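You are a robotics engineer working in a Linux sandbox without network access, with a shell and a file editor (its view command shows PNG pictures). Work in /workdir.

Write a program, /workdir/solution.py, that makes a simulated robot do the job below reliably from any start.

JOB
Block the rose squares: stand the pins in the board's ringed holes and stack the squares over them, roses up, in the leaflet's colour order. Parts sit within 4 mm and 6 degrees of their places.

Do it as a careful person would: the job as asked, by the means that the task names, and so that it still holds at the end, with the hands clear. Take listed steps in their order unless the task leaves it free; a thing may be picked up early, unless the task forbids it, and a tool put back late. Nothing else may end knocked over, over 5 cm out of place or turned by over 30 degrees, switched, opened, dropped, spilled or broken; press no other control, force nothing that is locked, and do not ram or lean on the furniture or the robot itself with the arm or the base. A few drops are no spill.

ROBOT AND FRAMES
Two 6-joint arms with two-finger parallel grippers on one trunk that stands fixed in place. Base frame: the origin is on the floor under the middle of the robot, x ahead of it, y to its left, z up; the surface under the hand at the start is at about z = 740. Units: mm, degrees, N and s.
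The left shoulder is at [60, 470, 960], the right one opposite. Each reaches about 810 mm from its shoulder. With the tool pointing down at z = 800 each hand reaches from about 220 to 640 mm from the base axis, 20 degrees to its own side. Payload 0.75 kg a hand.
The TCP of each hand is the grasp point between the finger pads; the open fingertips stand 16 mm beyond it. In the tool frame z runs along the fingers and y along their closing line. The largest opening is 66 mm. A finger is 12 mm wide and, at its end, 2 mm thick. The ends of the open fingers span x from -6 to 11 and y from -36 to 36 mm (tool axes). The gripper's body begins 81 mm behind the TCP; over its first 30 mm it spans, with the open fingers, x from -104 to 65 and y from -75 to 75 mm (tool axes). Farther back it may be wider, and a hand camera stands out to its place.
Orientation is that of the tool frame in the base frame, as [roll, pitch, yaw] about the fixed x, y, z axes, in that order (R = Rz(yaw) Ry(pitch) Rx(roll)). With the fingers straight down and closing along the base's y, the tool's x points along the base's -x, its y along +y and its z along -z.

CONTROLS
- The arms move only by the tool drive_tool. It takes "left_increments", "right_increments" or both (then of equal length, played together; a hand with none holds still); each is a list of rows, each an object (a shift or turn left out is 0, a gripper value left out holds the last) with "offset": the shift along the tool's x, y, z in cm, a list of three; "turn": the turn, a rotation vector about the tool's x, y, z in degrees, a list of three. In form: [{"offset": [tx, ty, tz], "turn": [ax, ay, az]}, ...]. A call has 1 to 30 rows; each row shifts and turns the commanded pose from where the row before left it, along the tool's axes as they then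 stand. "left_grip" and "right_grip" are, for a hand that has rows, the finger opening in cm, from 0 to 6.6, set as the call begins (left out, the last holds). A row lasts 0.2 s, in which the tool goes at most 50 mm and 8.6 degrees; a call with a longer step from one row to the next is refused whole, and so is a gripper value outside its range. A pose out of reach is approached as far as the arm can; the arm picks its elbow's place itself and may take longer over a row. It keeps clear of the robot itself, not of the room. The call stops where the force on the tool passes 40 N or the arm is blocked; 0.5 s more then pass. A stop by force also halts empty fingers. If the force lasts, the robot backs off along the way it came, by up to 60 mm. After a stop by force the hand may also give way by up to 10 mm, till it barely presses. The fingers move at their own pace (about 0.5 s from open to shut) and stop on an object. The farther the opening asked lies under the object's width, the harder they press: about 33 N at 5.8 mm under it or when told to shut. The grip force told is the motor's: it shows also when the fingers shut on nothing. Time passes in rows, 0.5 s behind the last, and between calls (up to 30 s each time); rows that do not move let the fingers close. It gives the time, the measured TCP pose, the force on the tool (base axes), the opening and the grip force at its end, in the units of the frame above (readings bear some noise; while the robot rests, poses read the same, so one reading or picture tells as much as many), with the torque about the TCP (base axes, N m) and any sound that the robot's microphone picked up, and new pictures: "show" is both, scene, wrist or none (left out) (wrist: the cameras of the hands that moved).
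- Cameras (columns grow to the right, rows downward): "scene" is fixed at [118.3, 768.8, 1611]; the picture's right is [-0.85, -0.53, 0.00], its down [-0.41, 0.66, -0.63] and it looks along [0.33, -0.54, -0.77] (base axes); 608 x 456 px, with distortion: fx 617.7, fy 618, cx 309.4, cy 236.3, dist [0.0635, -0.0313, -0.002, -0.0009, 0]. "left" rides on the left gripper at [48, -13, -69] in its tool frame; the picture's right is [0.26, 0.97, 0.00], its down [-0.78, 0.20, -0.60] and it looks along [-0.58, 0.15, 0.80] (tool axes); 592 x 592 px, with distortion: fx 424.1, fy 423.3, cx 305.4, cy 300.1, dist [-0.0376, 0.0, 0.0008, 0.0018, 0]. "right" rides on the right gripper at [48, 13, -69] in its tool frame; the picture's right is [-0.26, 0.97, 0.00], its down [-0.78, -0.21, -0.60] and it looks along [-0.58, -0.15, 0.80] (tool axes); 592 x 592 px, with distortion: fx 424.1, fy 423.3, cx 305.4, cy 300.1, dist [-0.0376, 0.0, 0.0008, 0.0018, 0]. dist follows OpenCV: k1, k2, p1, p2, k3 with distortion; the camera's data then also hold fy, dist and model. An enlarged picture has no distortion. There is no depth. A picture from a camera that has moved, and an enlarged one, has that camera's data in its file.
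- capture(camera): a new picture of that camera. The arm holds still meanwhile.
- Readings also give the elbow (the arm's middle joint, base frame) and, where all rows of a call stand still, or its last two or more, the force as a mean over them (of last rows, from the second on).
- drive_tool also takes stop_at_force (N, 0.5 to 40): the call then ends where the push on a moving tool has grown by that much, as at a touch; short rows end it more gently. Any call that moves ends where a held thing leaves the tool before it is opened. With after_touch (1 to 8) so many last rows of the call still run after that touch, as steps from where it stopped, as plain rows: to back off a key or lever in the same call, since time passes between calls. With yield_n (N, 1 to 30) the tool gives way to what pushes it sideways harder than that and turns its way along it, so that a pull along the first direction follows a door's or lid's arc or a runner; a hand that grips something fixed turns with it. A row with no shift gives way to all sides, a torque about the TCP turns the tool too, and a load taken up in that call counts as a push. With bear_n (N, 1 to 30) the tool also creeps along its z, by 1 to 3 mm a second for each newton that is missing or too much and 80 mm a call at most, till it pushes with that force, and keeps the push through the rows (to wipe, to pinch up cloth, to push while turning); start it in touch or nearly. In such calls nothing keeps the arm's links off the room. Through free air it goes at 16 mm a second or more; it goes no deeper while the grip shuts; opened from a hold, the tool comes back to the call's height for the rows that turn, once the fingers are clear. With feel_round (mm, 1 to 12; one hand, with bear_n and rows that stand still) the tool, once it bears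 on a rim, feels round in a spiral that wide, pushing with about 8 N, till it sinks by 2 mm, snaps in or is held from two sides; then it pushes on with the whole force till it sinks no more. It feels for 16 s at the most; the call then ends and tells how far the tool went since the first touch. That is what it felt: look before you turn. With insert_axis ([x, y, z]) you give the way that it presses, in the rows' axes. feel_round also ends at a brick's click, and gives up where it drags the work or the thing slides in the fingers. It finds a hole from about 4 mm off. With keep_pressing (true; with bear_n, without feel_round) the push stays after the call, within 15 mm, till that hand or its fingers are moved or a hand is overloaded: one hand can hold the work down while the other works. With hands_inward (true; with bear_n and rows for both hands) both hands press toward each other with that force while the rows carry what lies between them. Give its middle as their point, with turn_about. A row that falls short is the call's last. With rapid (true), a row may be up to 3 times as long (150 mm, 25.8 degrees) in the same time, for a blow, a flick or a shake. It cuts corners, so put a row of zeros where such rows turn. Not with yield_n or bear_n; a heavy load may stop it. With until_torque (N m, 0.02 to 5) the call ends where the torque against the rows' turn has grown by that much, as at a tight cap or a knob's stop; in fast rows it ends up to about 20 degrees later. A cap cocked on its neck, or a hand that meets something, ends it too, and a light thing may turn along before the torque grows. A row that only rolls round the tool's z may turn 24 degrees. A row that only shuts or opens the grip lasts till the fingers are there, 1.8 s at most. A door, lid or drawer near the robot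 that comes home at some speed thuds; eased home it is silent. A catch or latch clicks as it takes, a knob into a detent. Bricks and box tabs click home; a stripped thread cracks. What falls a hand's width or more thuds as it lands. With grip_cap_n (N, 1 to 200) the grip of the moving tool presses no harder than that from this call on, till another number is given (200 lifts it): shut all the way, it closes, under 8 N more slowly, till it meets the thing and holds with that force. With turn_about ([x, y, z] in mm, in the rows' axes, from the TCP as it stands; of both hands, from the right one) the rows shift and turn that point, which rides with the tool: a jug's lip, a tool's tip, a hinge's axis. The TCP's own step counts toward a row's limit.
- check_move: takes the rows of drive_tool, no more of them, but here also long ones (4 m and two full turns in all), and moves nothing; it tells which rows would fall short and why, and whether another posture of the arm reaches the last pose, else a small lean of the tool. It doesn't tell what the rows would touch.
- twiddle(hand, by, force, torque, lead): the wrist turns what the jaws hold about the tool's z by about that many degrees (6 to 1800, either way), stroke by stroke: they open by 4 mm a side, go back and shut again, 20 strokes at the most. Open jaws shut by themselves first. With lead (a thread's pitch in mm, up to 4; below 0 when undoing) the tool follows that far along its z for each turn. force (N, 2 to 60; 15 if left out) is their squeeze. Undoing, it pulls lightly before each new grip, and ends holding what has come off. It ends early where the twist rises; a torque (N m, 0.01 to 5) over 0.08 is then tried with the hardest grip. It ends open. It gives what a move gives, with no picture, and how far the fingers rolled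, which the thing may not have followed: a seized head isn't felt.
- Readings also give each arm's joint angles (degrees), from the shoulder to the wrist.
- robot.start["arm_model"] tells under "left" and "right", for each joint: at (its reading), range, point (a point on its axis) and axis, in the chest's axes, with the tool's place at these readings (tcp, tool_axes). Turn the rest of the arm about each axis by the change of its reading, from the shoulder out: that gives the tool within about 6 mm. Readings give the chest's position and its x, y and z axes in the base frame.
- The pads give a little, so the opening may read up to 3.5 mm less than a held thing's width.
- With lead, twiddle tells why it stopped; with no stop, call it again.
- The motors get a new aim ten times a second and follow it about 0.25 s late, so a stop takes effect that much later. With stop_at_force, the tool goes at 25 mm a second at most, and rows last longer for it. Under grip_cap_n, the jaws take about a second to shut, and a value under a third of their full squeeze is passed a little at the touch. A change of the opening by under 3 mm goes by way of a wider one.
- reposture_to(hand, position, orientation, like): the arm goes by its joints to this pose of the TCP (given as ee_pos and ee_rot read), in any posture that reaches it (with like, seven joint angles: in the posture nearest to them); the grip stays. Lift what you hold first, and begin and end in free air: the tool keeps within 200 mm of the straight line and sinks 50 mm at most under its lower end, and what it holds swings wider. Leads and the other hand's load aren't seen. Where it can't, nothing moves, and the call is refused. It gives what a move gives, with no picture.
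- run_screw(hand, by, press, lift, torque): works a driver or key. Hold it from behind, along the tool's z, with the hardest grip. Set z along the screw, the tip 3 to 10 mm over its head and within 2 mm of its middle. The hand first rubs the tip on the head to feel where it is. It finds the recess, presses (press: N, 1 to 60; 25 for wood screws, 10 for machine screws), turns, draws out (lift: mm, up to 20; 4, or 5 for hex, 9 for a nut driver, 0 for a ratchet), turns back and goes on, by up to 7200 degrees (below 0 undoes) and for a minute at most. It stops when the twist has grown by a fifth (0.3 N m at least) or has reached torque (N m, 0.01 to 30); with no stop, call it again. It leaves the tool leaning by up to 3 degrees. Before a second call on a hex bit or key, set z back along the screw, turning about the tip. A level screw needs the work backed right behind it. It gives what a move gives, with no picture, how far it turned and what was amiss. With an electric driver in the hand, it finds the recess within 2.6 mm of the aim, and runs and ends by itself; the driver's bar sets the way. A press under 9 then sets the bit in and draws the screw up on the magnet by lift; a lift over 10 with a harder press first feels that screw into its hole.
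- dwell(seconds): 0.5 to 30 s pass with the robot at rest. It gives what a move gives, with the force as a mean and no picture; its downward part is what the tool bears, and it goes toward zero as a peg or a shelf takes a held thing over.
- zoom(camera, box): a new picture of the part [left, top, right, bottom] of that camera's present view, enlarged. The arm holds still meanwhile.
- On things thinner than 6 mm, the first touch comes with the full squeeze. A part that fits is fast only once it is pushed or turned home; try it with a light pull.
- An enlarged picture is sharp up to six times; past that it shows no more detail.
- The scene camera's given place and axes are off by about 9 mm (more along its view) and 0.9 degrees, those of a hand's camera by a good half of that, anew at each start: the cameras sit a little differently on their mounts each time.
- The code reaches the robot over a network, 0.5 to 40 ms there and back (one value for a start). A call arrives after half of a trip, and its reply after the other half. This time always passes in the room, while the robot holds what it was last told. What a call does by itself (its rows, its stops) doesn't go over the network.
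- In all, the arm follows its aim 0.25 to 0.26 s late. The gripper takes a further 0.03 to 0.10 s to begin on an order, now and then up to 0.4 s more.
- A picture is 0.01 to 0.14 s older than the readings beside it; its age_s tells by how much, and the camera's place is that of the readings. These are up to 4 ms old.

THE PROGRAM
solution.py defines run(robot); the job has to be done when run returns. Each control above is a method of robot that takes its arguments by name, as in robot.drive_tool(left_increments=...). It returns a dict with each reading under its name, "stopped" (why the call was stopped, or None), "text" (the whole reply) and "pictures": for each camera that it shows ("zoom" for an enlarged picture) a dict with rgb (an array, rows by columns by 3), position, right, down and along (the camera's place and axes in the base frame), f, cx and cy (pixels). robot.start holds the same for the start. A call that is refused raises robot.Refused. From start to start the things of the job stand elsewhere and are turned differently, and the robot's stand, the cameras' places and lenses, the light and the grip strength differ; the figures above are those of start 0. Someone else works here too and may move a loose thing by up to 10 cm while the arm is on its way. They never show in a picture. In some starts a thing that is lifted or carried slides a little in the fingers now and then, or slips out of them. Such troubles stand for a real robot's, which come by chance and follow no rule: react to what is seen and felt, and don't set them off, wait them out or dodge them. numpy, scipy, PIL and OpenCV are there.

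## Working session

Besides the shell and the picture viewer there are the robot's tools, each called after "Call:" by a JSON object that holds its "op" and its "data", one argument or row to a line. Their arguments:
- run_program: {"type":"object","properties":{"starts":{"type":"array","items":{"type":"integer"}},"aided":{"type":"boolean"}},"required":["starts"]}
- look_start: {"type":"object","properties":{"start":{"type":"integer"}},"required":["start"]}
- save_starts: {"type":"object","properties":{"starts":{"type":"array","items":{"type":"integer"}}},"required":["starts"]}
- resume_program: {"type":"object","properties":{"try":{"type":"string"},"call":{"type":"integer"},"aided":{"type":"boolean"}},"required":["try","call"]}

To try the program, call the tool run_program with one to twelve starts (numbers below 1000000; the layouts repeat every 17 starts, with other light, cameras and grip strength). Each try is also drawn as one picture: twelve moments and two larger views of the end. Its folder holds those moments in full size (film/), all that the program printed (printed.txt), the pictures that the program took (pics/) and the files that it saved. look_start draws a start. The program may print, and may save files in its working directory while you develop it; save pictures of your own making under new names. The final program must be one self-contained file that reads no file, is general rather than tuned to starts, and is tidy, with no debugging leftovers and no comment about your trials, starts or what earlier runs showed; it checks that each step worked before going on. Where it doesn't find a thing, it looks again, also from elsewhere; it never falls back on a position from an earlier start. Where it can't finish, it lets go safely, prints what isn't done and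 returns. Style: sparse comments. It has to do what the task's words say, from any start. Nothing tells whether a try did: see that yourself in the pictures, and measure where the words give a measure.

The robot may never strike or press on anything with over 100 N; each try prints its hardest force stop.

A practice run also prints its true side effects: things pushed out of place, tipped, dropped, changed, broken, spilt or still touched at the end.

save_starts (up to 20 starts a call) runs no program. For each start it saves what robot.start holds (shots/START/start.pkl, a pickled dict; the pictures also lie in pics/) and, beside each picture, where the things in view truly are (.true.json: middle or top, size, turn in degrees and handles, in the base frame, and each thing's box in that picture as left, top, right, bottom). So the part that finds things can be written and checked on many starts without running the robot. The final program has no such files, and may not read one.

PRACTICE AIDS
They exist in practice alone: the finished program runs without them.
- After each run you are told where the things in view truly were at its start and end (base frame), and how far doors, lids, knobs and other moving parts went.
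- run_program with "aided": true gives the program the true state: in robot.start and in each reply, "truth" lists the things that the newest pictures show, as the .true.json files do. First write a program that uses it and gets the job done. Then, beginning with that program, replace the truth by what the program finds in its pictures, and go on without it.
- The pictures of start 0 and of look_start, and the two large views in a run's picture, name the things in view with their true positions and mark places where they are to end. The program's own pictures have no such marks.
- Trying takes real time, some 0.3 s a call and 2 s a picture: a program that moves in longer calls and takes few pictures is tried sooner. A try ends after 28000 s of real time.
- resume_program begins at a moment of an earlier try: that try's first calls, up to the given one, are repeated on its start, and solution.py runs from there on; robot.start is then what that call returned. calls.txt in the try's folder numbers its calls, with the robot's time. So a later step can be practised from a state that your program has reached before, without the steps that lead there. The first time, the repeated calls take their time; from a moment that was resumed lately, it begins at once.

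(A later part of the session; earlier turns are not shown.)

View /workdir/dev/m0.png

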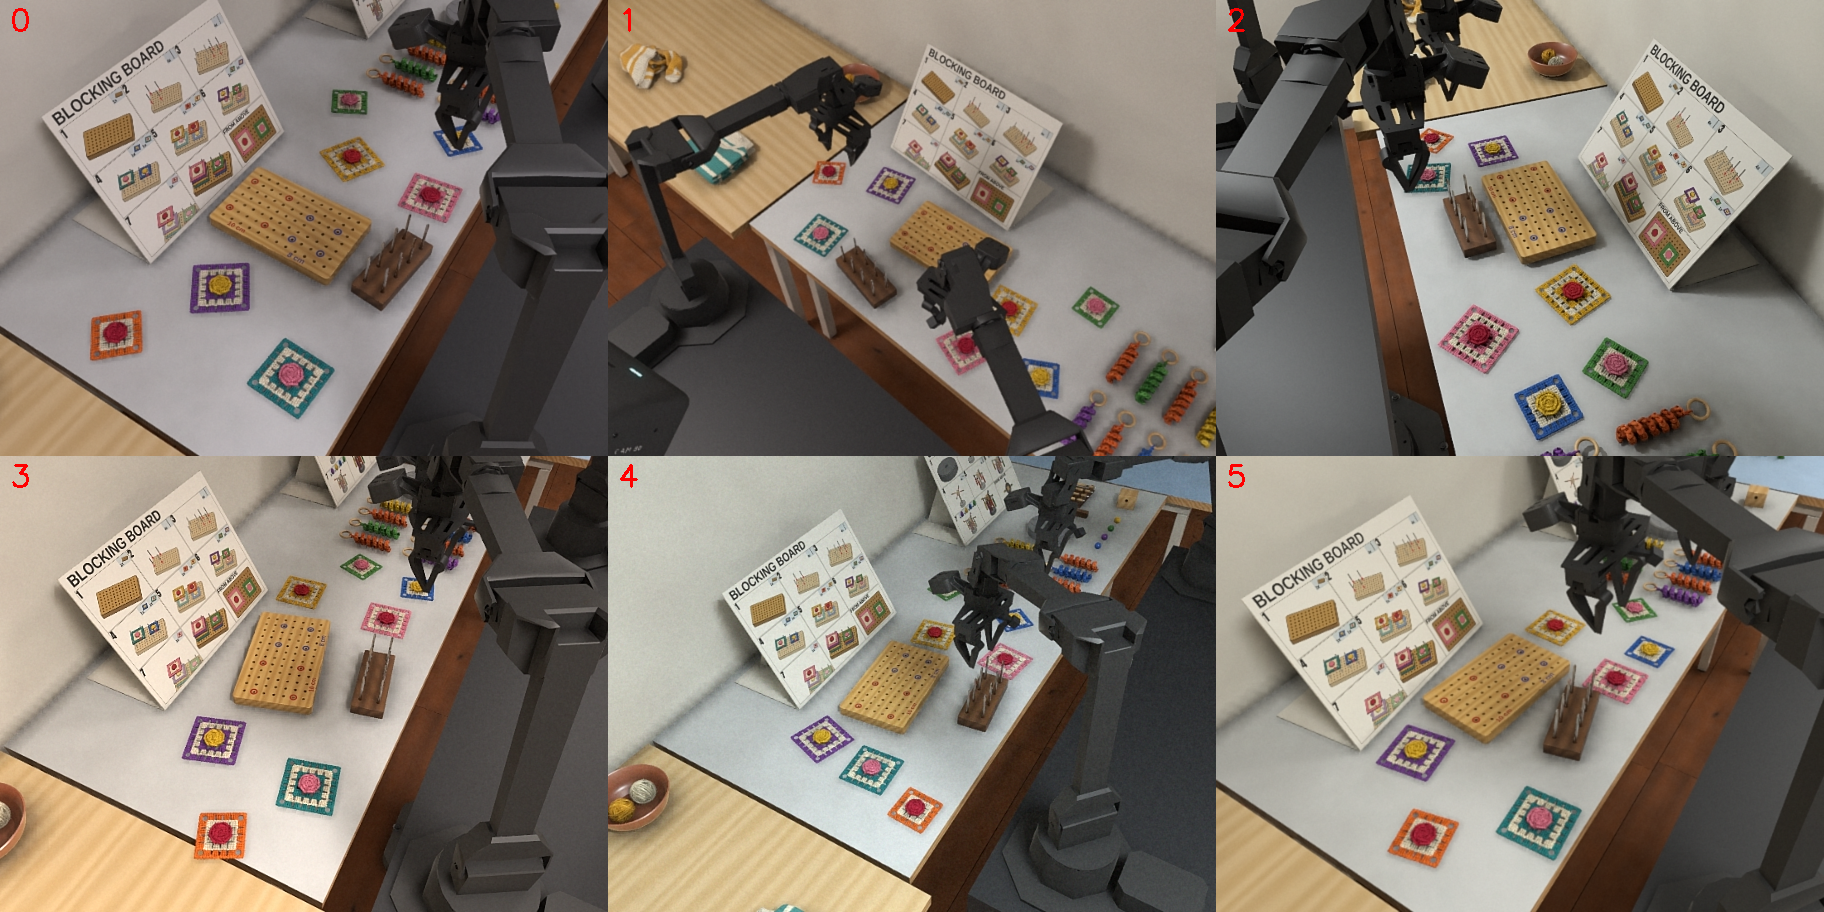

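View /workdir/dev/m1.png

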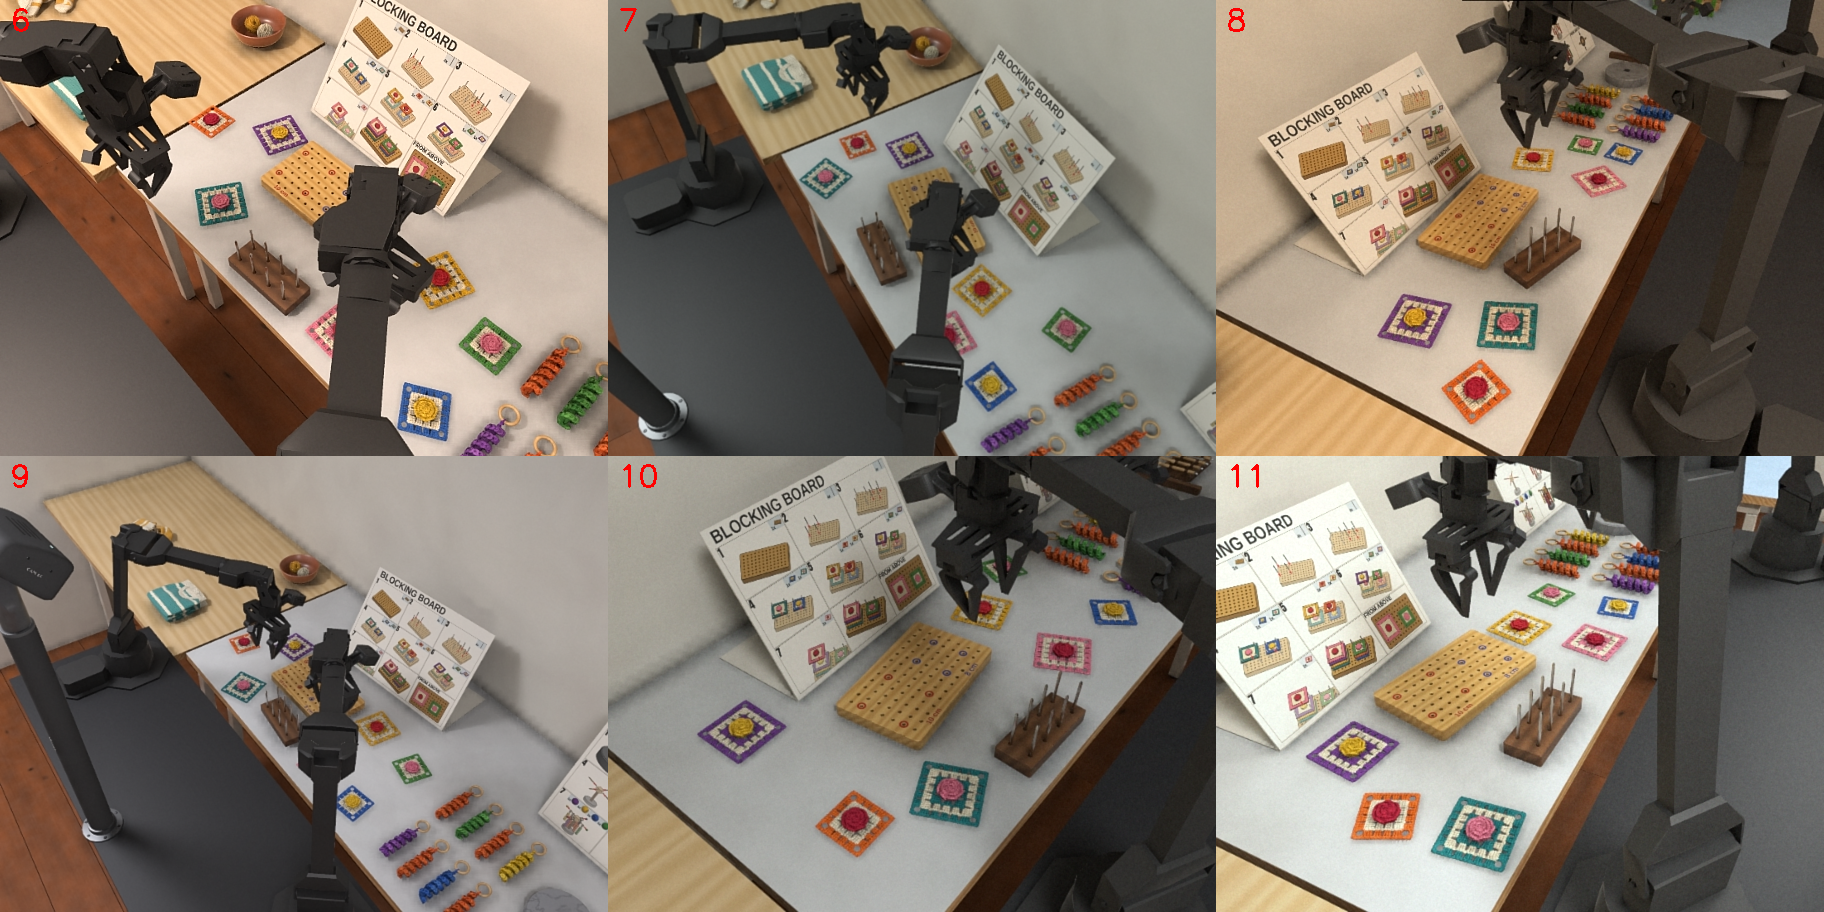

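View /workdir/dev/m2.png

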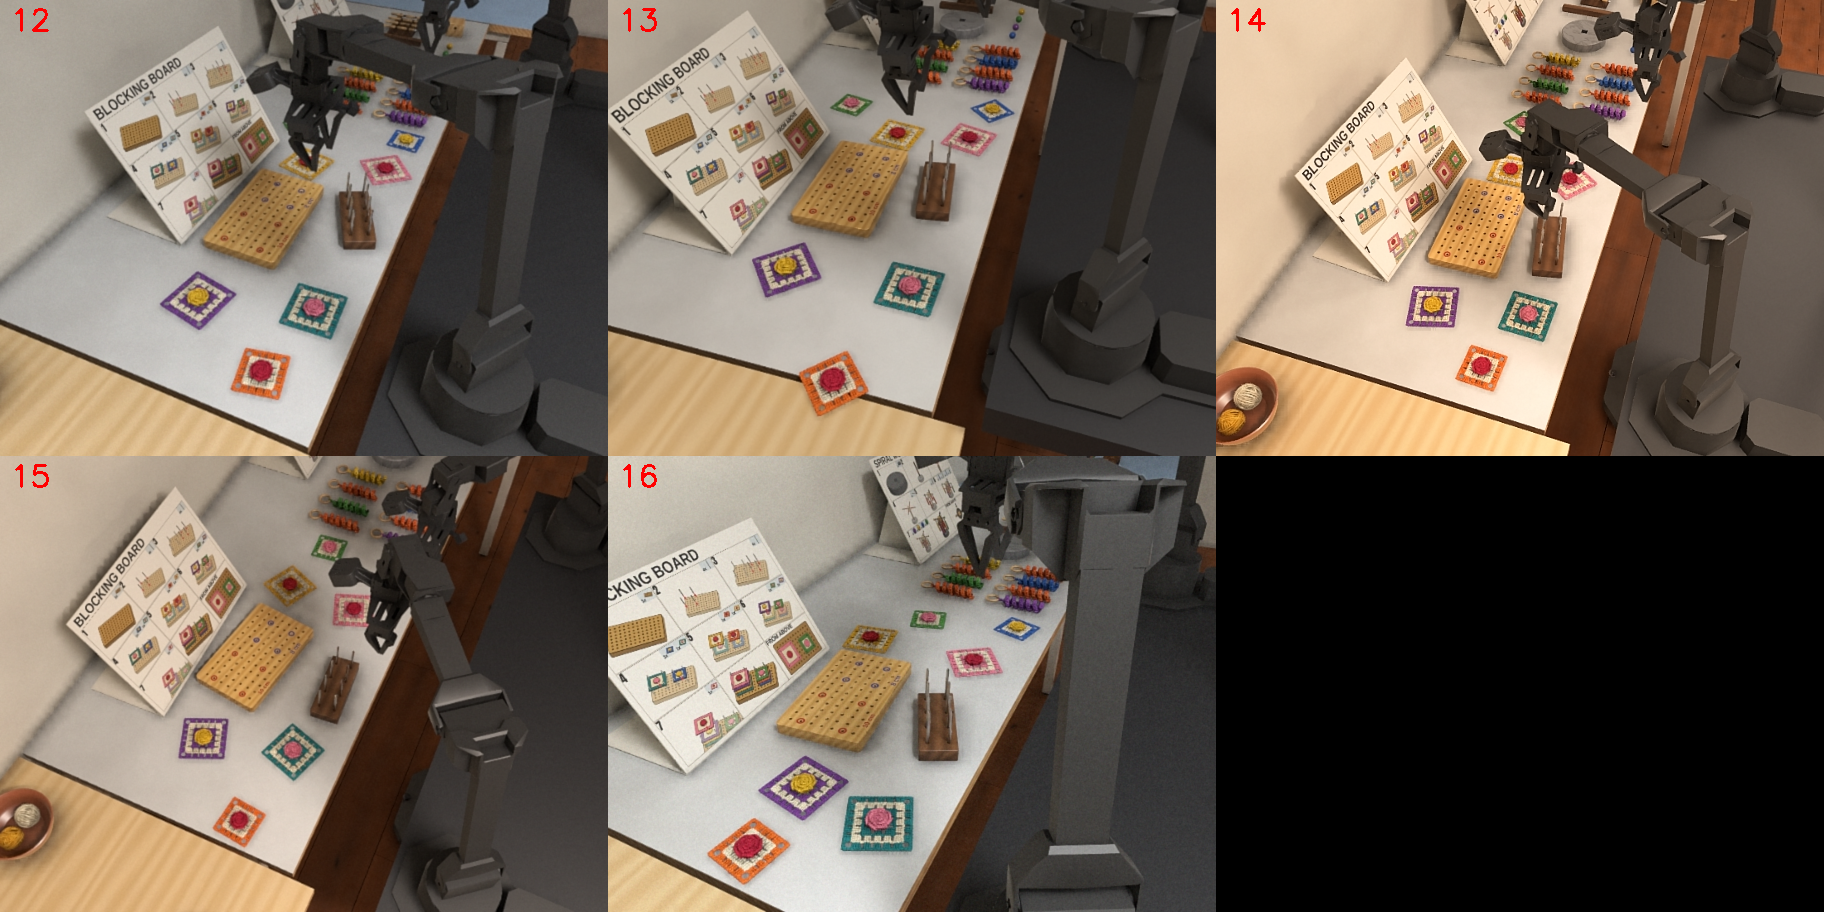

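```bash
cd /workdir; cat > solution.py <<'E'
import numpy as np, pickle, time
def run(robot):
    print(robot.start.keys())
    print(robot.start.get('truth'))
    print([m for m in dir(robot) if not m.startswith('_')])
    for box in ([30,0,300,270],[30,100,180,270],[120,60,270,210],[170,90,290,210],[200,150,380,300],[340,200,450,320],[240,330,345,430]):
        t=time.time()
        r=robot.zoom(camera='scene',box=box)
        print(time.time()-t, r['text'], {k:(v if k!='rgb' else v.shape) for k,v in r['pictures']['zoom'].items()})
    for box in ([60,360,390,592],[170,190,390,410],[220,70,420,230],[40,20,190,170]):
        r=robot.zoom(camera='left',box=box)
        print(r['text'], {k:(v if k!='rgb' else v.shape) for k,v in r['pictures']['zoom'].items()})
E
```

```text
(no output)
```

Call:
{"op": "run_program", "data": {
  "starts": [0],
  "aided": true
}}

```text
start 0: the program ran to its end; ended at 0 s after 11 calls; force stops 0; side effects: none; picture: runs/003_start0/film.png
truly, at the start (base frame, mm): blocking board middle [524.0, 151.0, 752.0], turned 179.0 degrees; blocking pin middle [304.0, 206.0, 789.0], turned -97.0 degrees; blocking pin middle [339.0, 201.0, 789.0], turned -97.0 degrees; blocking pin middle [299.0, 166.0, 789.0], turned -97.0 degrees; blocking pin middle [334.0, 161.0, 789.0], turned -97.0 degrees; large rose square middle [357.0, 409.0, 747.0], turned 87.0 degrees; large rose square middle [515.0, -69.0, 747.0], turned 151.0 degrees; large rose square middle [552.0, 332.0, 747.0], turned -145.0 degrees; large rose square middle [333.0, -56.0, 747.0], turned -85.0 degrees; blocking pin middle [293.0, 126.0, 789.0], turned -97.0 degrees; blocking pin middle [329.0, 122.0, 789.0], turned -97.0 degrees; blocking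 pin middle [288.0, 87.0, 789.0], turned -97.0 degrees; blocking pin middle [324.0, 82.0, 789.0], turned -97.0 degrees; small rose square middle [352.0, -235.0, 747.0], turned 138.0 degrees; small rose square middle [638.0, 495.0, 747.0], turned 133.0 degrees; small rose square middle [609.0, -226.0, 747.0], turned 118.0 degrees
truly, at the end (base frame, mm): blocking board middle [524.0, 151.0, 752.0], turned 179.0 degrees; blocking pin middle [304.0, 206.0, 789.0], turned -97.0 degrees; blocking pin middle [339.0, 201.0, 789.0], turned -97.0 degrees; blocking pin middle [299.0, 166.0, 789.0], turned -97.0 degrees; blocking pin middle [334.0, 161.0, 789.0], turned -97.0 degrees; large rose square middle [357.0, 409.0, 747.0], turned 87.0 degrees; large rose square middle [515.0, -69.0, 747.0], turned 151.0 degrees; large rose square middle [552.0, 332.0, 747.0], turned -145.0 degrees; large rose square middle [333.0, -56.0, 747.0], turned -85.0 degrees; blocking pin middle [293.0, 126.0, 789.0], turned -97.0 degrees; blocking pin middle [329.0, 122.0, 789.0], turned -97.0 degrees; blocking pin middle [288.0, 87.0, 789.0], turned -97.0 degrees; blocking pin middle [324.0, 82.0, 789.0], turned -97.0 degrees; small rose square middle [352.0, -235.0, 747.0], turned 138.0 degrees; small rose square middle [638.0, 495.0, 747.0], turned 133.0 degrees; small rose square middle [609.0, -226.0, 747.0], turned 118.0 degrees
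, 608, 3)}
0.6362419128417969 3.80 times; it has an f, cx and cy of its own {'position': array([ 118.3,  768.8, 1611. ]), 'right': array([-0.8487, -0.5288,  0.    ]), 'down': array([-0.4097,  0.6575, -0.6323]), 'along': array([ 0.3344, -0.5367, -0.7747]), 'f': 2350.0, 'cx': 604.7, 'cy': 553.5, 'age_s': 0.066, 'rgb': (454, 608, 3)}
0.7608375549316406 3.03 times; it has an f, cx and cy of its own {'position': array([ 118.3,  768.8, 1611. ]), 'right': array([-0.8487, -0.5288,  0.    ]), 'down': array([-0.4097,  0.6575, -0.6323]), 'along': array([ 0.3344, -0.5367, -0.7747]), 'f': 1874.6, 'cx': 362.4, 'cy': 261.2, 'age_s': 0.096, 'rgb': (454, 608, 3)}
0.7892680168151855 3.79 times; it has an f, cx and cy of its own {'position': array([ 118.3,  768.8, 1611. ]), 'right': array([-0.8487, -0.5288,  0.    ]), 'down': array([-0.4097,  0.6575, -0.6323]), 'along': array([ 0.3344, -0.5367, -0.7747]), 'f': 2341.9, 'cx': -20.0, 'cy': 137.3, 'age_s': 0.083, 'rgb': (454, 608, 3)}
0.5917794704437256 4.58 times; it has an f, cx and cy of its own {'position': array([ 118.3,  768.8, 1611. ]), 'right': array([-0.8487, -0.5288,  0.    ]), 'down': array([-0.4097,  0.6575, -0.6323]), 'along': array([ 0.3344, -0.5367, -0.7747]), 'f': 2826.6, 'cx': 380.9, 'cy': -428.0, 'age_s': 0.069, 'rgb': (454, 608, 3)}
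1.74 times; it has an f, cx and cy of its own {'position': array([ 217.8,  107.6, 1154.4]), 'right': array([-0.2552,  0.9668,  0.0133]), 'down': array([0.7799, 0.1978, 0.5938]), 'along': array([ 0.5715,  0.1618, -0.8045]), 'f': 737.7, 'cx': 442.8, 'cy': 28.0, 'age_s': 0.085, 'rgb': (592, 592, 3)}
2.67 times; it has an f, cx and cy of its own {'position': array([ 217.8,  107.6, 1154.4]), 'right': array([-0.2552,  0.9668,  0.0133]), 'down': array([0.7799, 0.1978, 0.5938]), 'along': array([ 0.5715,  0.1618, -0.8045]), 'f': 1130.4, 'cx': 364.9, 'cy': 296.5, 'age_s': 0.092, 'rgb': (592, 592, 3)}
2.92 times; it has an f, cx and cy of its own {'position': array([ 217.8,  107.6, 1154.4]), 'right': array([-0.2552,  0.9668,  0.0133]), 'down': array([0.78  , 0.1977, 0.5938]), 'along': array([ 0.5715,  0.1618, -0.8045]), 'f': 1237.4, 'cx': 253.6, 'cy': 740.0, 'age_s': 0.078, 'rgb': (592, 592, 3)}
3.69 times; it has an f, cx and cy of its own {'position': array([ 217.8,  107.6, 1154.4]), 'right': array([-0.2552,  0.9668,  0.0133]), 'down': array([0.78  , 0.1977, 0.5938]), 'along': array([ 0.5715,  0.1618, -0.8045]), 'f': 1565.8, 'cx': 1021.1, 'cy': 1077.2, 'age_s': 0.075, 'rgb': (592, 592, 3)}
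```

```bash
cd /workdir; ls -R runs/003_start0; head -c 2500 runs/003_start0/printed.txt; cat runs/003_start0/calls.txt; cat > dev/tile.py <<'E'
import sys, cv2, numpy as np
def tile(files,out,cols=3,size=600):
    ims=[]
    for f in files:
        im=cv2.imread(f) if isinstance(f,str) else f
        s=size/max(im.shape[:2]); im=cv2.resize(im,None,fx=s,fy=s,interpolation=cv2.INTER_AREA if s<1 else cv2.INTER_CUBIC)
        c=np.zeros((size,size,3),np.uint8); c[:im.shape[0],:im.shape[1]]=im[:size,:size]
        if isinstance(f,str): cv2.putText(c,f.split('/')[-1][:-4],(5,18),0,0.55,(0,255,255),2)
        ims.append(c)
    while len(ims)%cols: ims.append(np.zeros((size,size,3),np.uint8))
    cv2.imwrite(out,np.vstack([np.hstack(ims[i:i+cols]) for i in range(0,len(ims),cols)]))
if __name__=='__main__':
    tile(sys.argv[4:],sys.argv[1],int(sys.argv[2]),int(sys.argv[3]))
E
python3 dev/tile.py dev/t.png 3 608 $(ls runs/003_start0/pics/*zoom*.png | head -6);python3 dev/tile.py dev/t2.png 3 608 $(ls runs/003_start0/pics/*zoom*.png | tail -5)
```

```text
runs/003_start0:
calls.txt
film
film.png
pics
printed.txt
solution.py

runs/003_start0/film:
00_0s.png
01_0s.png
02_0s.png
03_0s.png
04_0s.png
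05_0s.png
06_0s.png
07_0s.png
08_0s.png
09_0s.png
10_0s.png
11_0s.png

runs/003_start0/pics:
000_left.json
000_left.png
000_right.json
000_right.png
000_scene.json
000_scene.png
001_zoom.json
001_zoom.png
002_zoom.json
002_zoom.png
003_zoom.json
003_zoom.png
004_zoom.json
004_zoom.png
005_zoom.json
005_zoom.png
006_zoom.json
006_zoom.png
007_zoom.json
007_zoom.png
008_zoom.json
008_zoom.png
009_zoom.json
009_zoom.png
010_zoom.json
010_zoom.png
011_zoom.json
011_zoom.png
dict_keys(['stopped', 'text', 'time_s', 'left_ee_pos', 'left_ee_rot', 'left_ft_force', 'left_ft_torque', 'left_gripper_width', 'left_gripper_force', 'left_joint angles', 'left_elbow', 'right_ee_pos', 'right_ee_rot', 'right_ft_force', 'right_ft_torque', 'right_gripper_width', 'right_gripper_force', 'right_joint angles', 'right_elbow', 'chest position', 'chest axes', 'truth', 'pictures', 'arm_model'])
[{'name': 'blocking board', 'centre': [524.0, 151.0, 752.0], 'size': [260.0, 160.0, 25.0], 'yaw': 179.0, 'tilt': 0, 'foot_top_z': [740.0, 765.0]}, {'name': 'blocking pin', 'centre': [304.0, 206.0, 789.0], 'size': [5.0, 5.0, 85.0], 'yaw': -97.0, 'tilt': 2, 'foot_top_z': [746.0, 831.0]}, {'name': 'blocking pin', 'centre': [339.0, 201.0, 789.0], 'size': [5.0, 5.0, 85.0], 'yaw': -97.0, 'tilt': 2, 'foot_top_z': [746.0, 831.0]}, {'name': 'blocking pin', 'centre': [299.0, 166.0, 789.0], 'size': [5.0, 5.0, 85.0], 'yaw': -97.0, 'tilt': 2, 'foot_top_z': [746.0, 831.0]}, {'name': 'blocking pin', 'centre': [334.0, 161.0, 789.0], 'size': [5.0, 5.0, 85.0], 'yaw': -97.0, 'tilt': 2, 'foot_top_z': [746.0, 831.0]}, {'name': 'large rose square', 'centre': [357.0, 409.0, 747.0], 'size': [100.0, 100.0, 15.0], 'yaw': 87.0, 'tilt': 0, 'foot_top_z': [740.0, 755.0]}, {'name': 'large rose square', 'centre': [515.0, -69.0, 747.0], 'size':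 [100.0, 100.0, 15.0], 'yaw': 151.0, 'tilt': 0, 'foot_top_z': [740.0, 755.0]}, {'name': 'large rose square', 'centre': [552.0, 332.0, 747.0], 'size': [100.0, 100.0, 15.0], 'yaw': -145.0, 'tilt': 0, 'foot_top_z': [740.0, 755.0]}, {'name': 'large rose square', 'centre': [333.0, -56.0, 747.0], 'size': [100.0, 100.0, 15.0], 'yaw': -85.0, 'tilt': 0, 'foot_top_z': [740.0, 755.0]}, {'name': 'blocking pin', 'centre': [293.0, 126.0, 789.0], 'size': [5.0, 5.0, 85.0], 'yaw': -97.0, 'tilt': 2, 'foot_top_z': [746.0, 831.0]}, {'name': 'blocking pin', 'centre': [329.0, 122.0, 789.0], 'size': [5.0, 5.0, 85.0], 'yaw': -97.0, 'tilt': 2, 'foot_top_z': [746.0, 831.0]}, {'name': 'blocking pin', 'centre': [288.0, 87.0, 789.0], 'size': [5.0, 5.0, 85.0], 'yaw': -97.0, 'tilt': 2, 'foot_top_z': [746.0, 831.0]}, {'name': 'blocking pin', 'centre': [324.0, 82.0, 789.0], 'size': [5.0, 5.0, 85.0], 'yaw': -97.0, 'tilt': 2, 'foot_top_z': [746.0, 831.0]}, {'name': 'small rose square', 'centre': [352.0, -235.0, 747.0], 'size': [80.0, 80.0, 15.0], 'yaw': 138.0, 'tilt': 0, 'foot_top_z': [740.0, 755.0]}, {'name': 'small rose square', 'centre': [638.0, 495.0, 747.0], 'size': [80.0, 80.0, 15.01 0.1 s zoom
2 0.1 s zoom
3 0.1 s zoom
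4 0.1 s zoom
5 0.1 s zoom
6 0.1 s zoom
7 0.2 s zoom
8 0.2 s zoom
9 0.2 s zoom
10 0.2 s zoom
11 0.3 s zoom
```

View /workdir/dev/t.png

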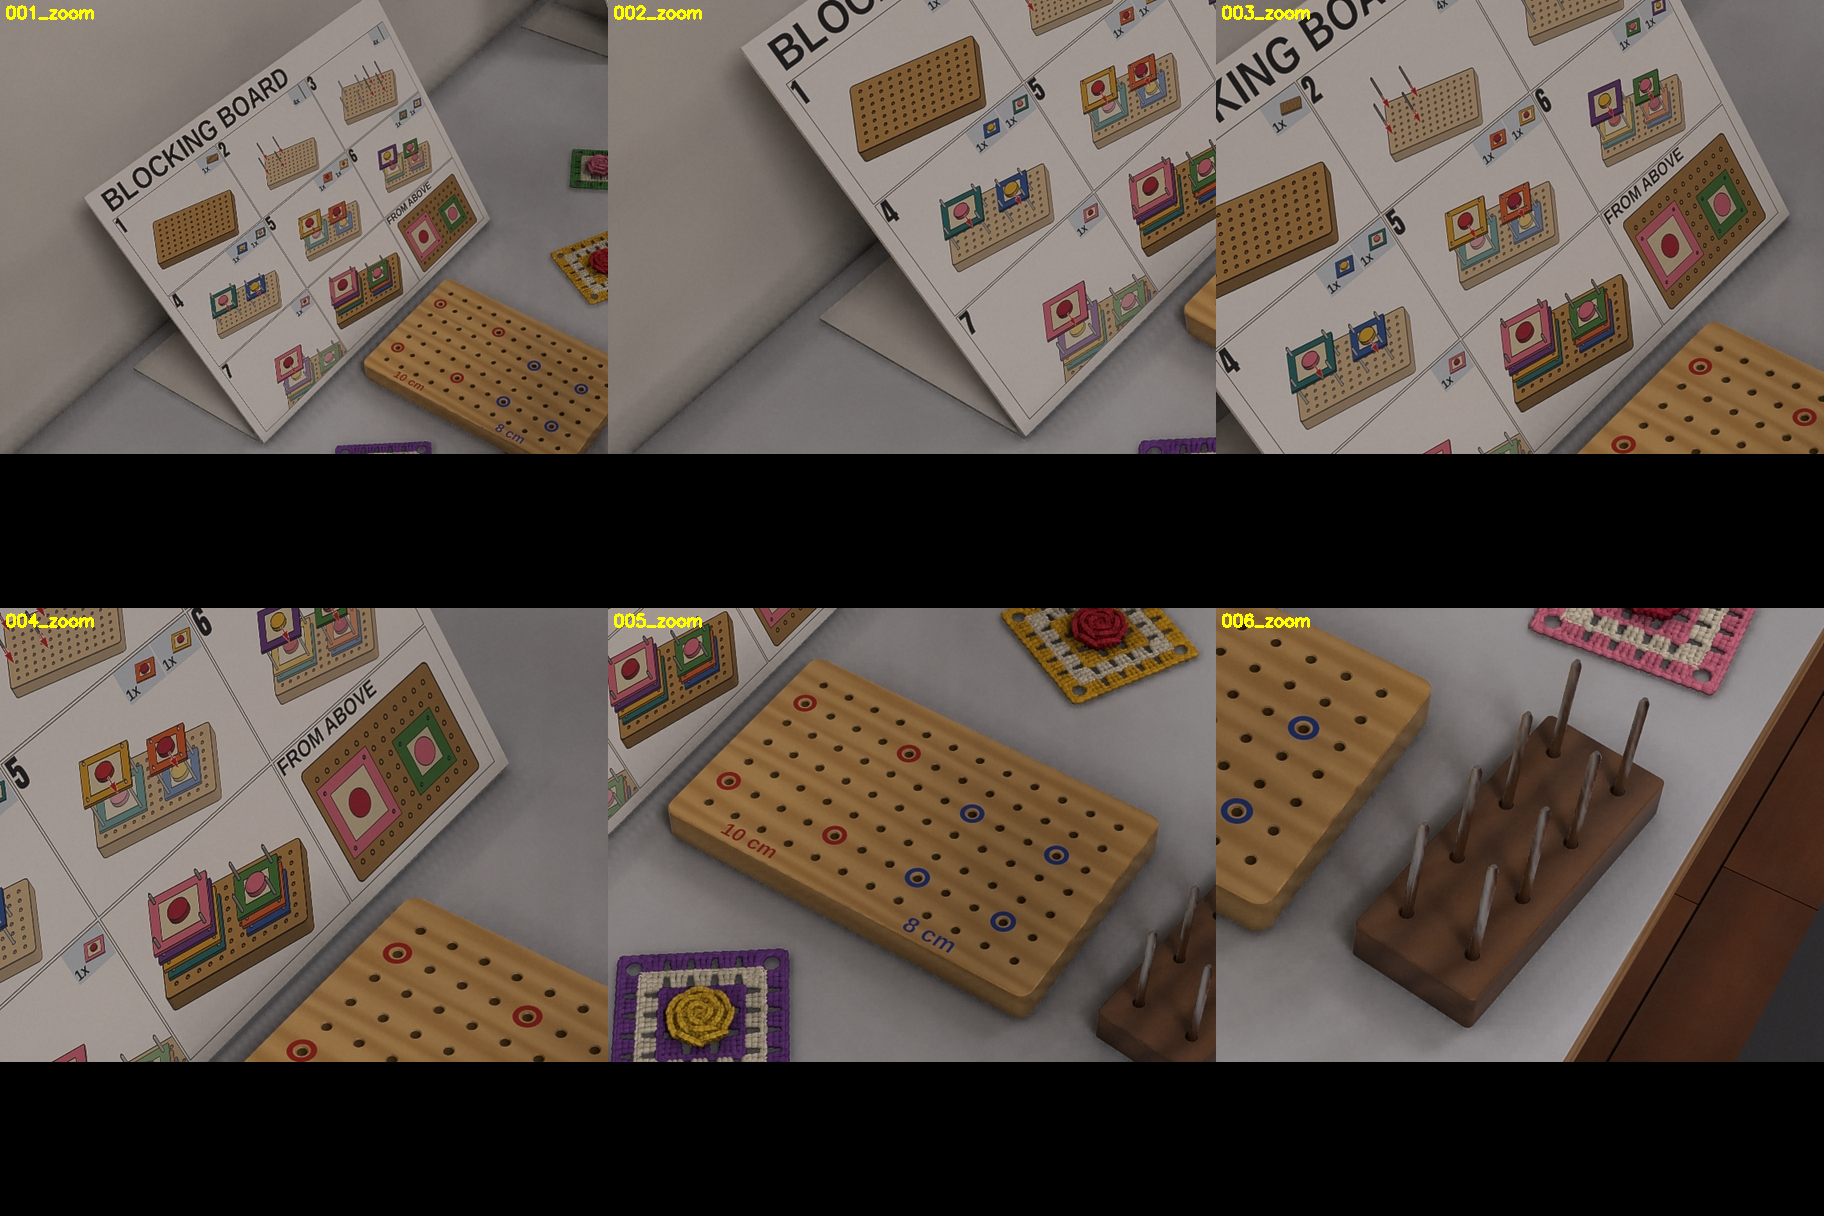

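View /workdir/dev/t2.png

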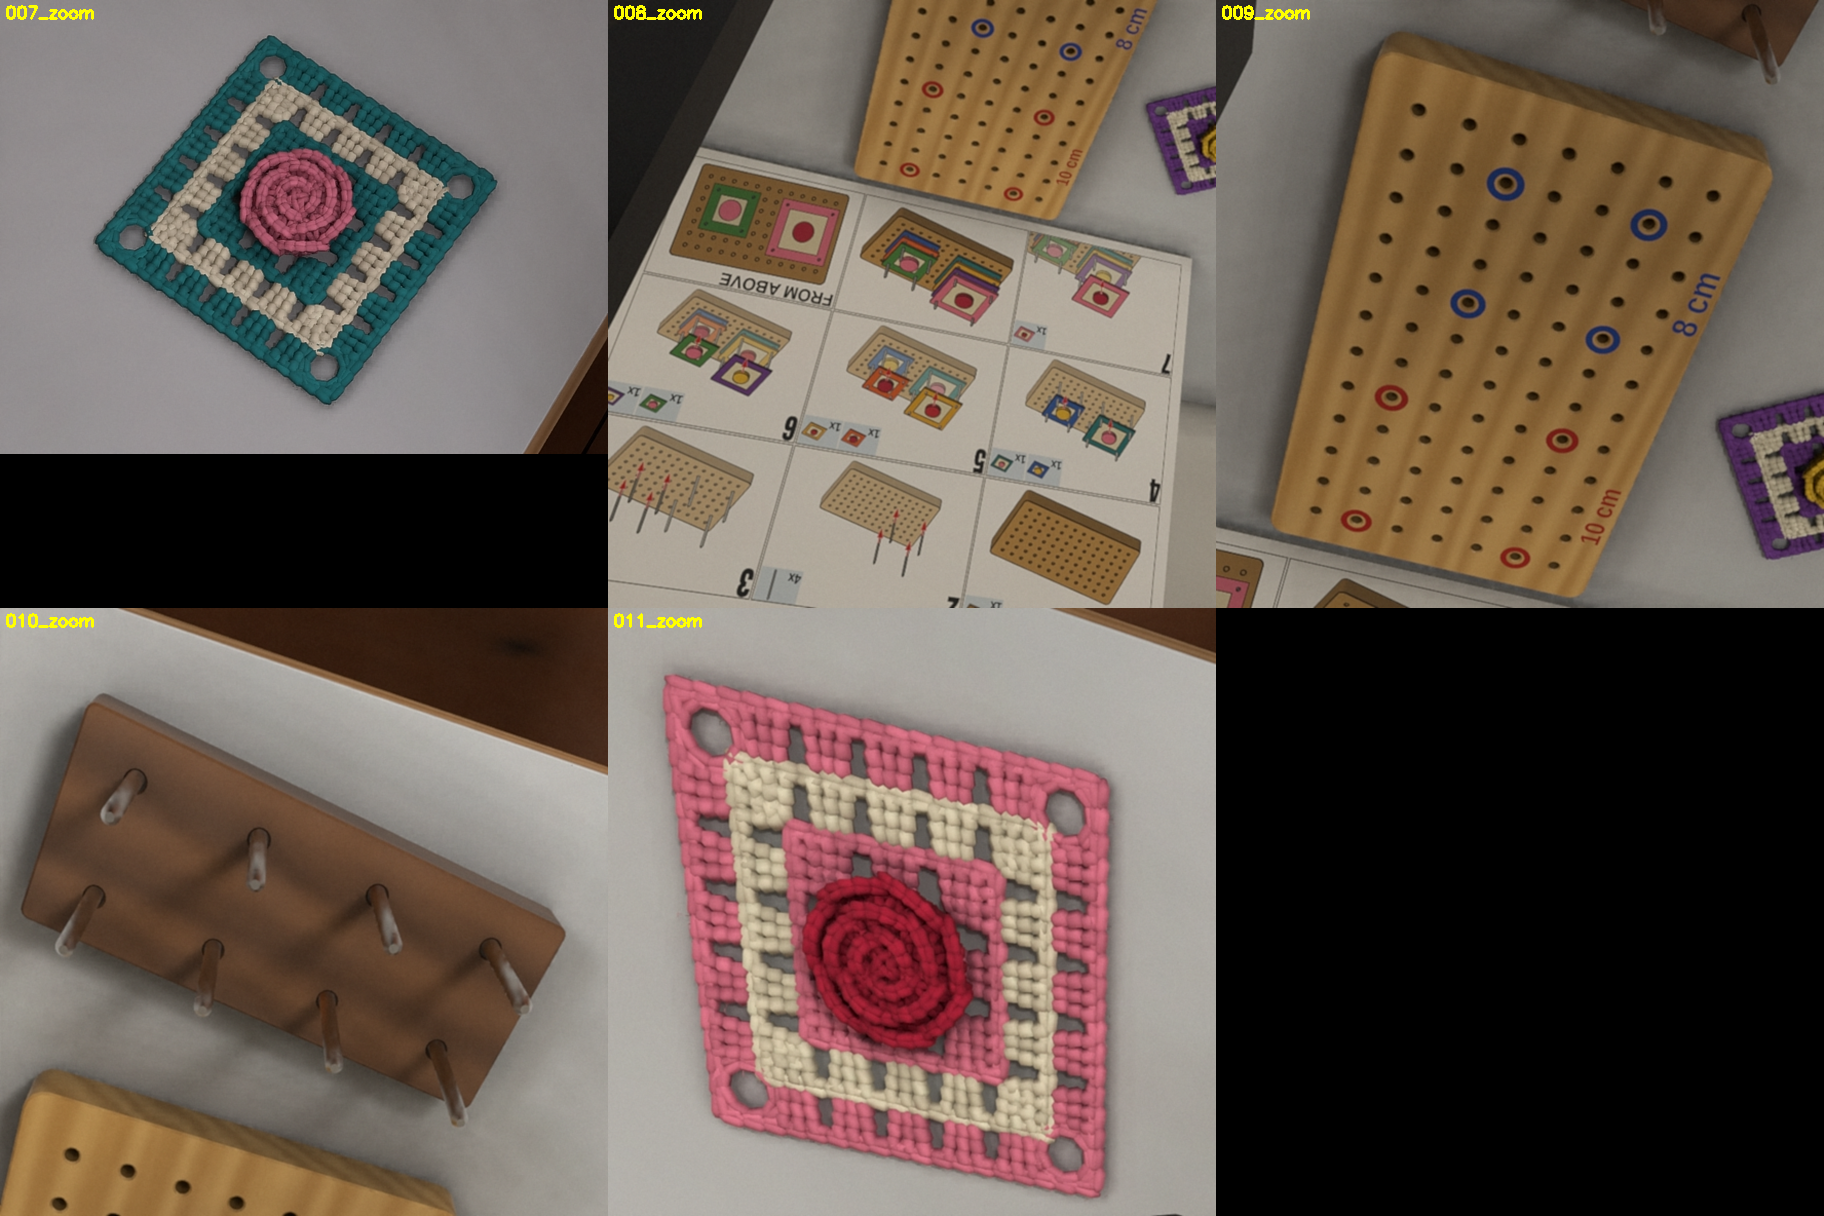

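View /workdir/runs/003_start0/film.png

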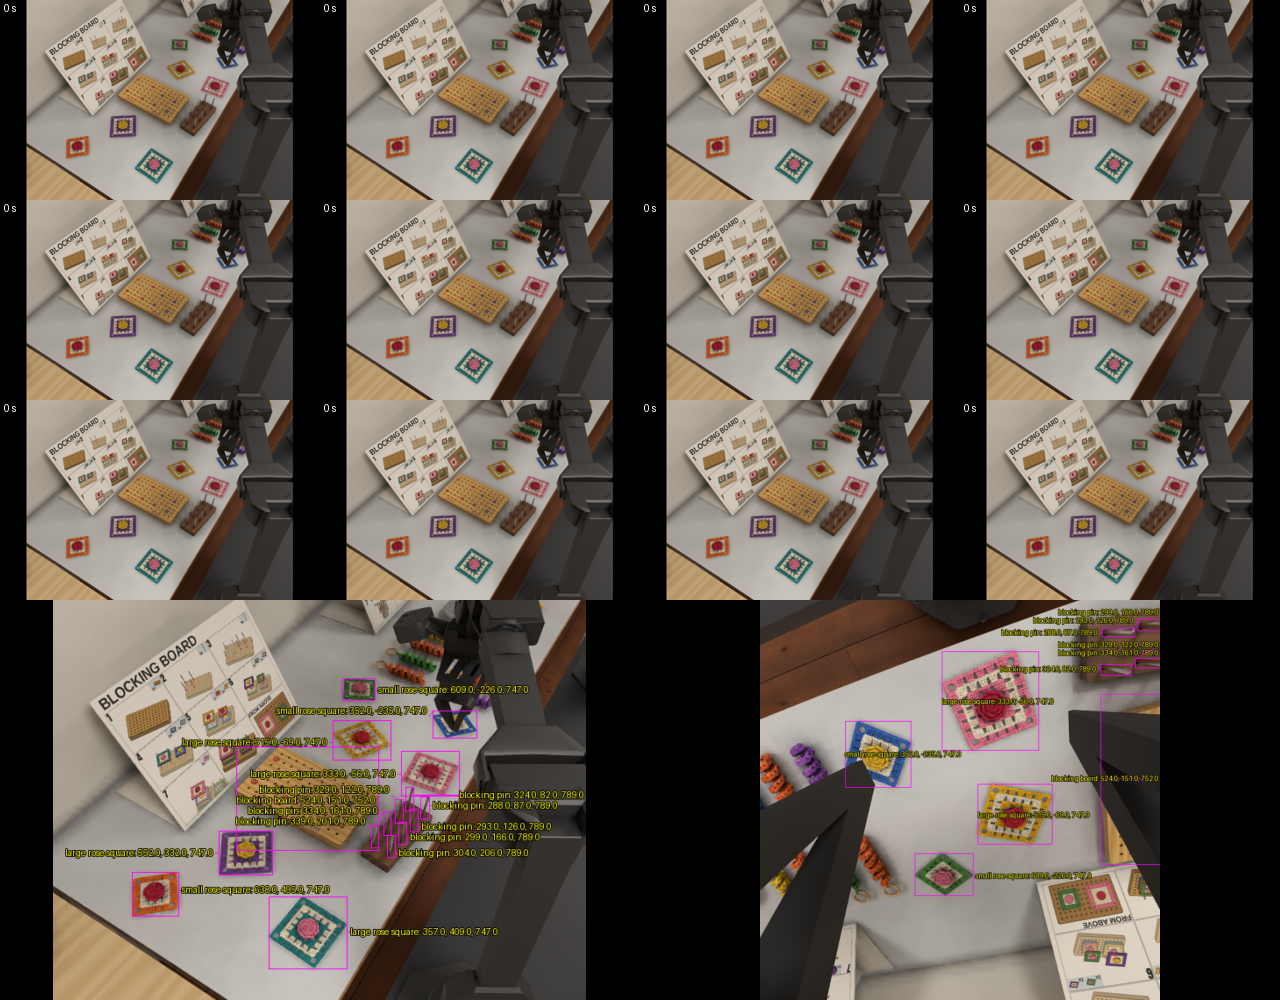

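```bash
cd /workdir; cat > dev/reach.py <<'E'
import pickle, numpy as np, json
def things(s):
    t={}
    for c in ('scene','left','right'):
        for th in json.load(open(f'shots/{s}/pics/000_{c}.true.json'))['things']:
            t[(th['name'],tuple(th['centre']))]=th
    return list(t.values())
if __name__=='__main__':
  for s in range(17):
    d=pickle.load(open(f'shots/{s}/start.pkl','rb'))
    L=np.array(d['arm_model']['left']['point'][1][:2]);R=np.array(d['arm_model']['right']['point'][1][:2])
    T=things(s)
    b=[t for t in T if 'board' in t['name']][0]
    a=np.radians(b['yaw']);M=np.array([[np.cos(a),-np.sin(a)],[np.sin(a),np.cos(a)]])
    f=lambda p:'%d/%d'%(np.linalg.norm(p[:2]-L),np.linalg.norm(p[:2]-R))
    g=lambda x,y:np.array(b['centre'][:2])+M@[x,y]
    print(s,L,R,'red',[f(g(x,y)) for x in(-110,-30) for y in(-40,40)],'blue',[f(g(x,y)) for x in(30,90) for y in(-40,20)])
    P=np.array([t['centre'] for t in T if 'pin' in t['name']])
    dl=np.linalg.norm(P[:,:2]-L,axis=1);dr=np.linalg.norm(P[:,:2]-R,axis=1)
    print('    stacks',f(g(-70,0)),f(g(60,-10)),'pins L %d-%d R %d-%d'%(dl.min(),dl.max(),dr.min(),dr.max()),'sq',[t['name'][0]+f(np.array(t['centre'])) for t in T if 'square' in t['name']])
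E
python3 dev/reach.py
```

```text
0 [ 60. 470.] [  60. -470.] red ['639/874', '677/814', '568/825', '610/761'] blue ['516/791', '550/741', '466/761', '503/709']
    stacks 622/818 508/750 pins L 359-469 R 601-726 sq ['l303/927', 'l705/606', 'l510/940', 'l592/495', 's763/374', 's578/1124', 's886/600']
1 [ 60. 470.] [  60. -470.] red ['493/894', '566/943', '532/831', '601/883'] blue ['568/785', '616/826', '607/742', '652/785']
    stacks 546/887 610/784 pins L 329-402 R 757-882 sq ['l334/991', 'l677/650', 'l569/1075', 'l577/573', 's739/485', 's508/1176', 's875/678']
2 [ 60. 470.] [  60. -470.] red ['491/811', '560/858', '538/745', '602/796'] blue ['578/698', '623/738', '622/653', '663/696']
    stacks 546/801 621/696 pins L 421-536 R 609-729 sq ['l323/819', 'l742/581', 'l459/932', 'l674/422', 's840/380', 's315/962', 's877/505']
3 [ 60. 470.] [  60. -470.] red ['484/788', '540/848', '547/736', '597/800'] blue ['597/700', '631/750', '649/668', '680/720']
    stacks 541/792 638/709 pins L 413-537 R 565-681 sq ['l316/879', 'l807/651', 'l513/959', 'l674/480', 's791/365', 's387/1049', 's881/496']
4 [ 60. 470.] [  60. -470.] red ['506/888', '578/939', '548/826', '615/881'] blue ['584/782', '631/825', '624/740', '669/786']
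    stacks 560/883 626/783 pins L 412-531 R 617-736 sq ['l437/982', 'l747/692', 'l579/1037', 'l613/553', 's776/481', 's306/971', 's936/661']
5 [ 60. 470.] [  60. -470.] red ['539/887', '616/927', '567/817', '641/861'] blue ['594/766', '647/800', '626/717', '676/753']
    stacks 590/872 635/758 pins L 413-532 R 670-781 sq ['l318/892', 'l768/660', 'l565/1001', 'l574/589', 's665/482', 's434/1049', 's820/474']
6 [ 60. 470.] [  60. -470.] red ['592/858', '663/912', '634/799', '701/856'] blue ['670/757', '718/802', '710/717', '755/764']
    stacks 646/855 712/759 pins L 502-621 R 551-667 sq ['l457/812', 'l884/650', 'l640/995', 'l721/496', 's888/398', 's531/1062', 's976/564']
7 [ 60. 470.] [  60. -470.] red ['602/718', '535/680', '565/787', '493/753'] blue ['543/841', '486/816', '527/895', '469/872']
    stacks 547/733 505/856 pins L 355-462 R 632-758 sq ['l259/952', 'l660/614', 'l496/1021', 'l637/482', 's772/400', 's383/1051', 's863/599']
8 [ 60. 470.] [  60. -470.] red ['497/865', '571/910', '536/798', '605/848'] blue ['571/750', '619/789', '610/704', '655/746']
    stacks 551/854 613/747 pins L 382-459 R 685-808 sq ['l322/902', 'l769/616', 'l462/1023', 'l652/489', 's771/380', 's296/1025', 's815/470']
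9 [ 60. 470.] [  60. -470.] red ['441/821', '513/861', '485/751', '551/795'] blue ['524/700', '570/735', '566/651', '609/688']
    stacks 496/806 566/693 pins L 407-519 R 569-695 sq ['l316/804', 'l721/629', 'l502/959', 'l622/476', 's747/366', 's365/1001', 's842/525']
10 [ 60. 470.] [  60. -470.] red ['444/895', '516/945', '488/833', '554/886'] blue ['526/788', '572/830', '568/745', '611/789']
    stacks 499/889 568/787 pins L 320-431 R 641-767 sq ['l311/887', 'l717/676', 'l625/1135', 'l584/558', 's725/422', 's365/1027', 's861/635']
11 [ 60. 470.] [  60. -470.] red ['497/814', '573/847', '530/740', '601/777'] blue ['560/686', '611/715', '596/633', '644/664']
    stacks 549/794 602/674 pins L 362-476 R 607-733 sq ['l274/881', 'l734/565', 'l530/942', 'l669/438', 's809/340', 's391/956', 's863/480']
12 [ 60. 470.] [  60. -470.] red ['468/854', '542/896', '506/785', '575/830'] blue ['541/735', '589/770', '579/686', '625/723']
    stacks 522/840 583/728 pins L 407-532 R 581-684 sq ['l302/863', 'l703/621', 'l485/1003', 'l644/456', 's766/347', 's308/1017', 's861/605']
13 [ 60. 470.] [  60. -470.] red ['485/851', '558/895', '525/783', '593/831'] blue ['560/734', '608/772', '599/687', '645/727']
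    stacks 539/839 602/729 pins L 410-530 R 602-720 sq ['l302/890', 'l702/606', 'l518/1003', 'l634/471', 's747/352', 's359/1101', 's875/679']
14 [ 60. 470.] [  60. -470.] red ['538/839', '609/889', '582/776', '648/830'] blue ['619/731', '666/774', '660/689', '704/734']
    stacks 593/833 662/731 pins L 436-556 R 630-741 sq ['l380/848', 'l765/640', 'l554/978', 'l683/516', 's803/401', 's393/998', 's924/577']
15 [ 60. 470.] [  60. -470.] red ['615/888', '693/930', '641/819', '716/866'] blue ['666/770', '720/806', '695/722', '747/760']
    stacks 665/875 706/764 pins L 462-575 R 635-752 sq ['l439/860', 'l854/694', 'l607/1006', 'l731/549', 's822/420', 's434/1043', 's948/592']
16 [ 60. 470.] [  60. -470.] red ['513/773', '576/826', '568/713', '626/770'] blue ['614/671', '653/715', '661/631', '698/678']
    stacks 570/770 656/673 pins L 424-548 R 571-670 sq ['l323/826', 'l825/641', 'l455/872', 'l698/441', 's844/304', 's420/988', 's887/508']
```

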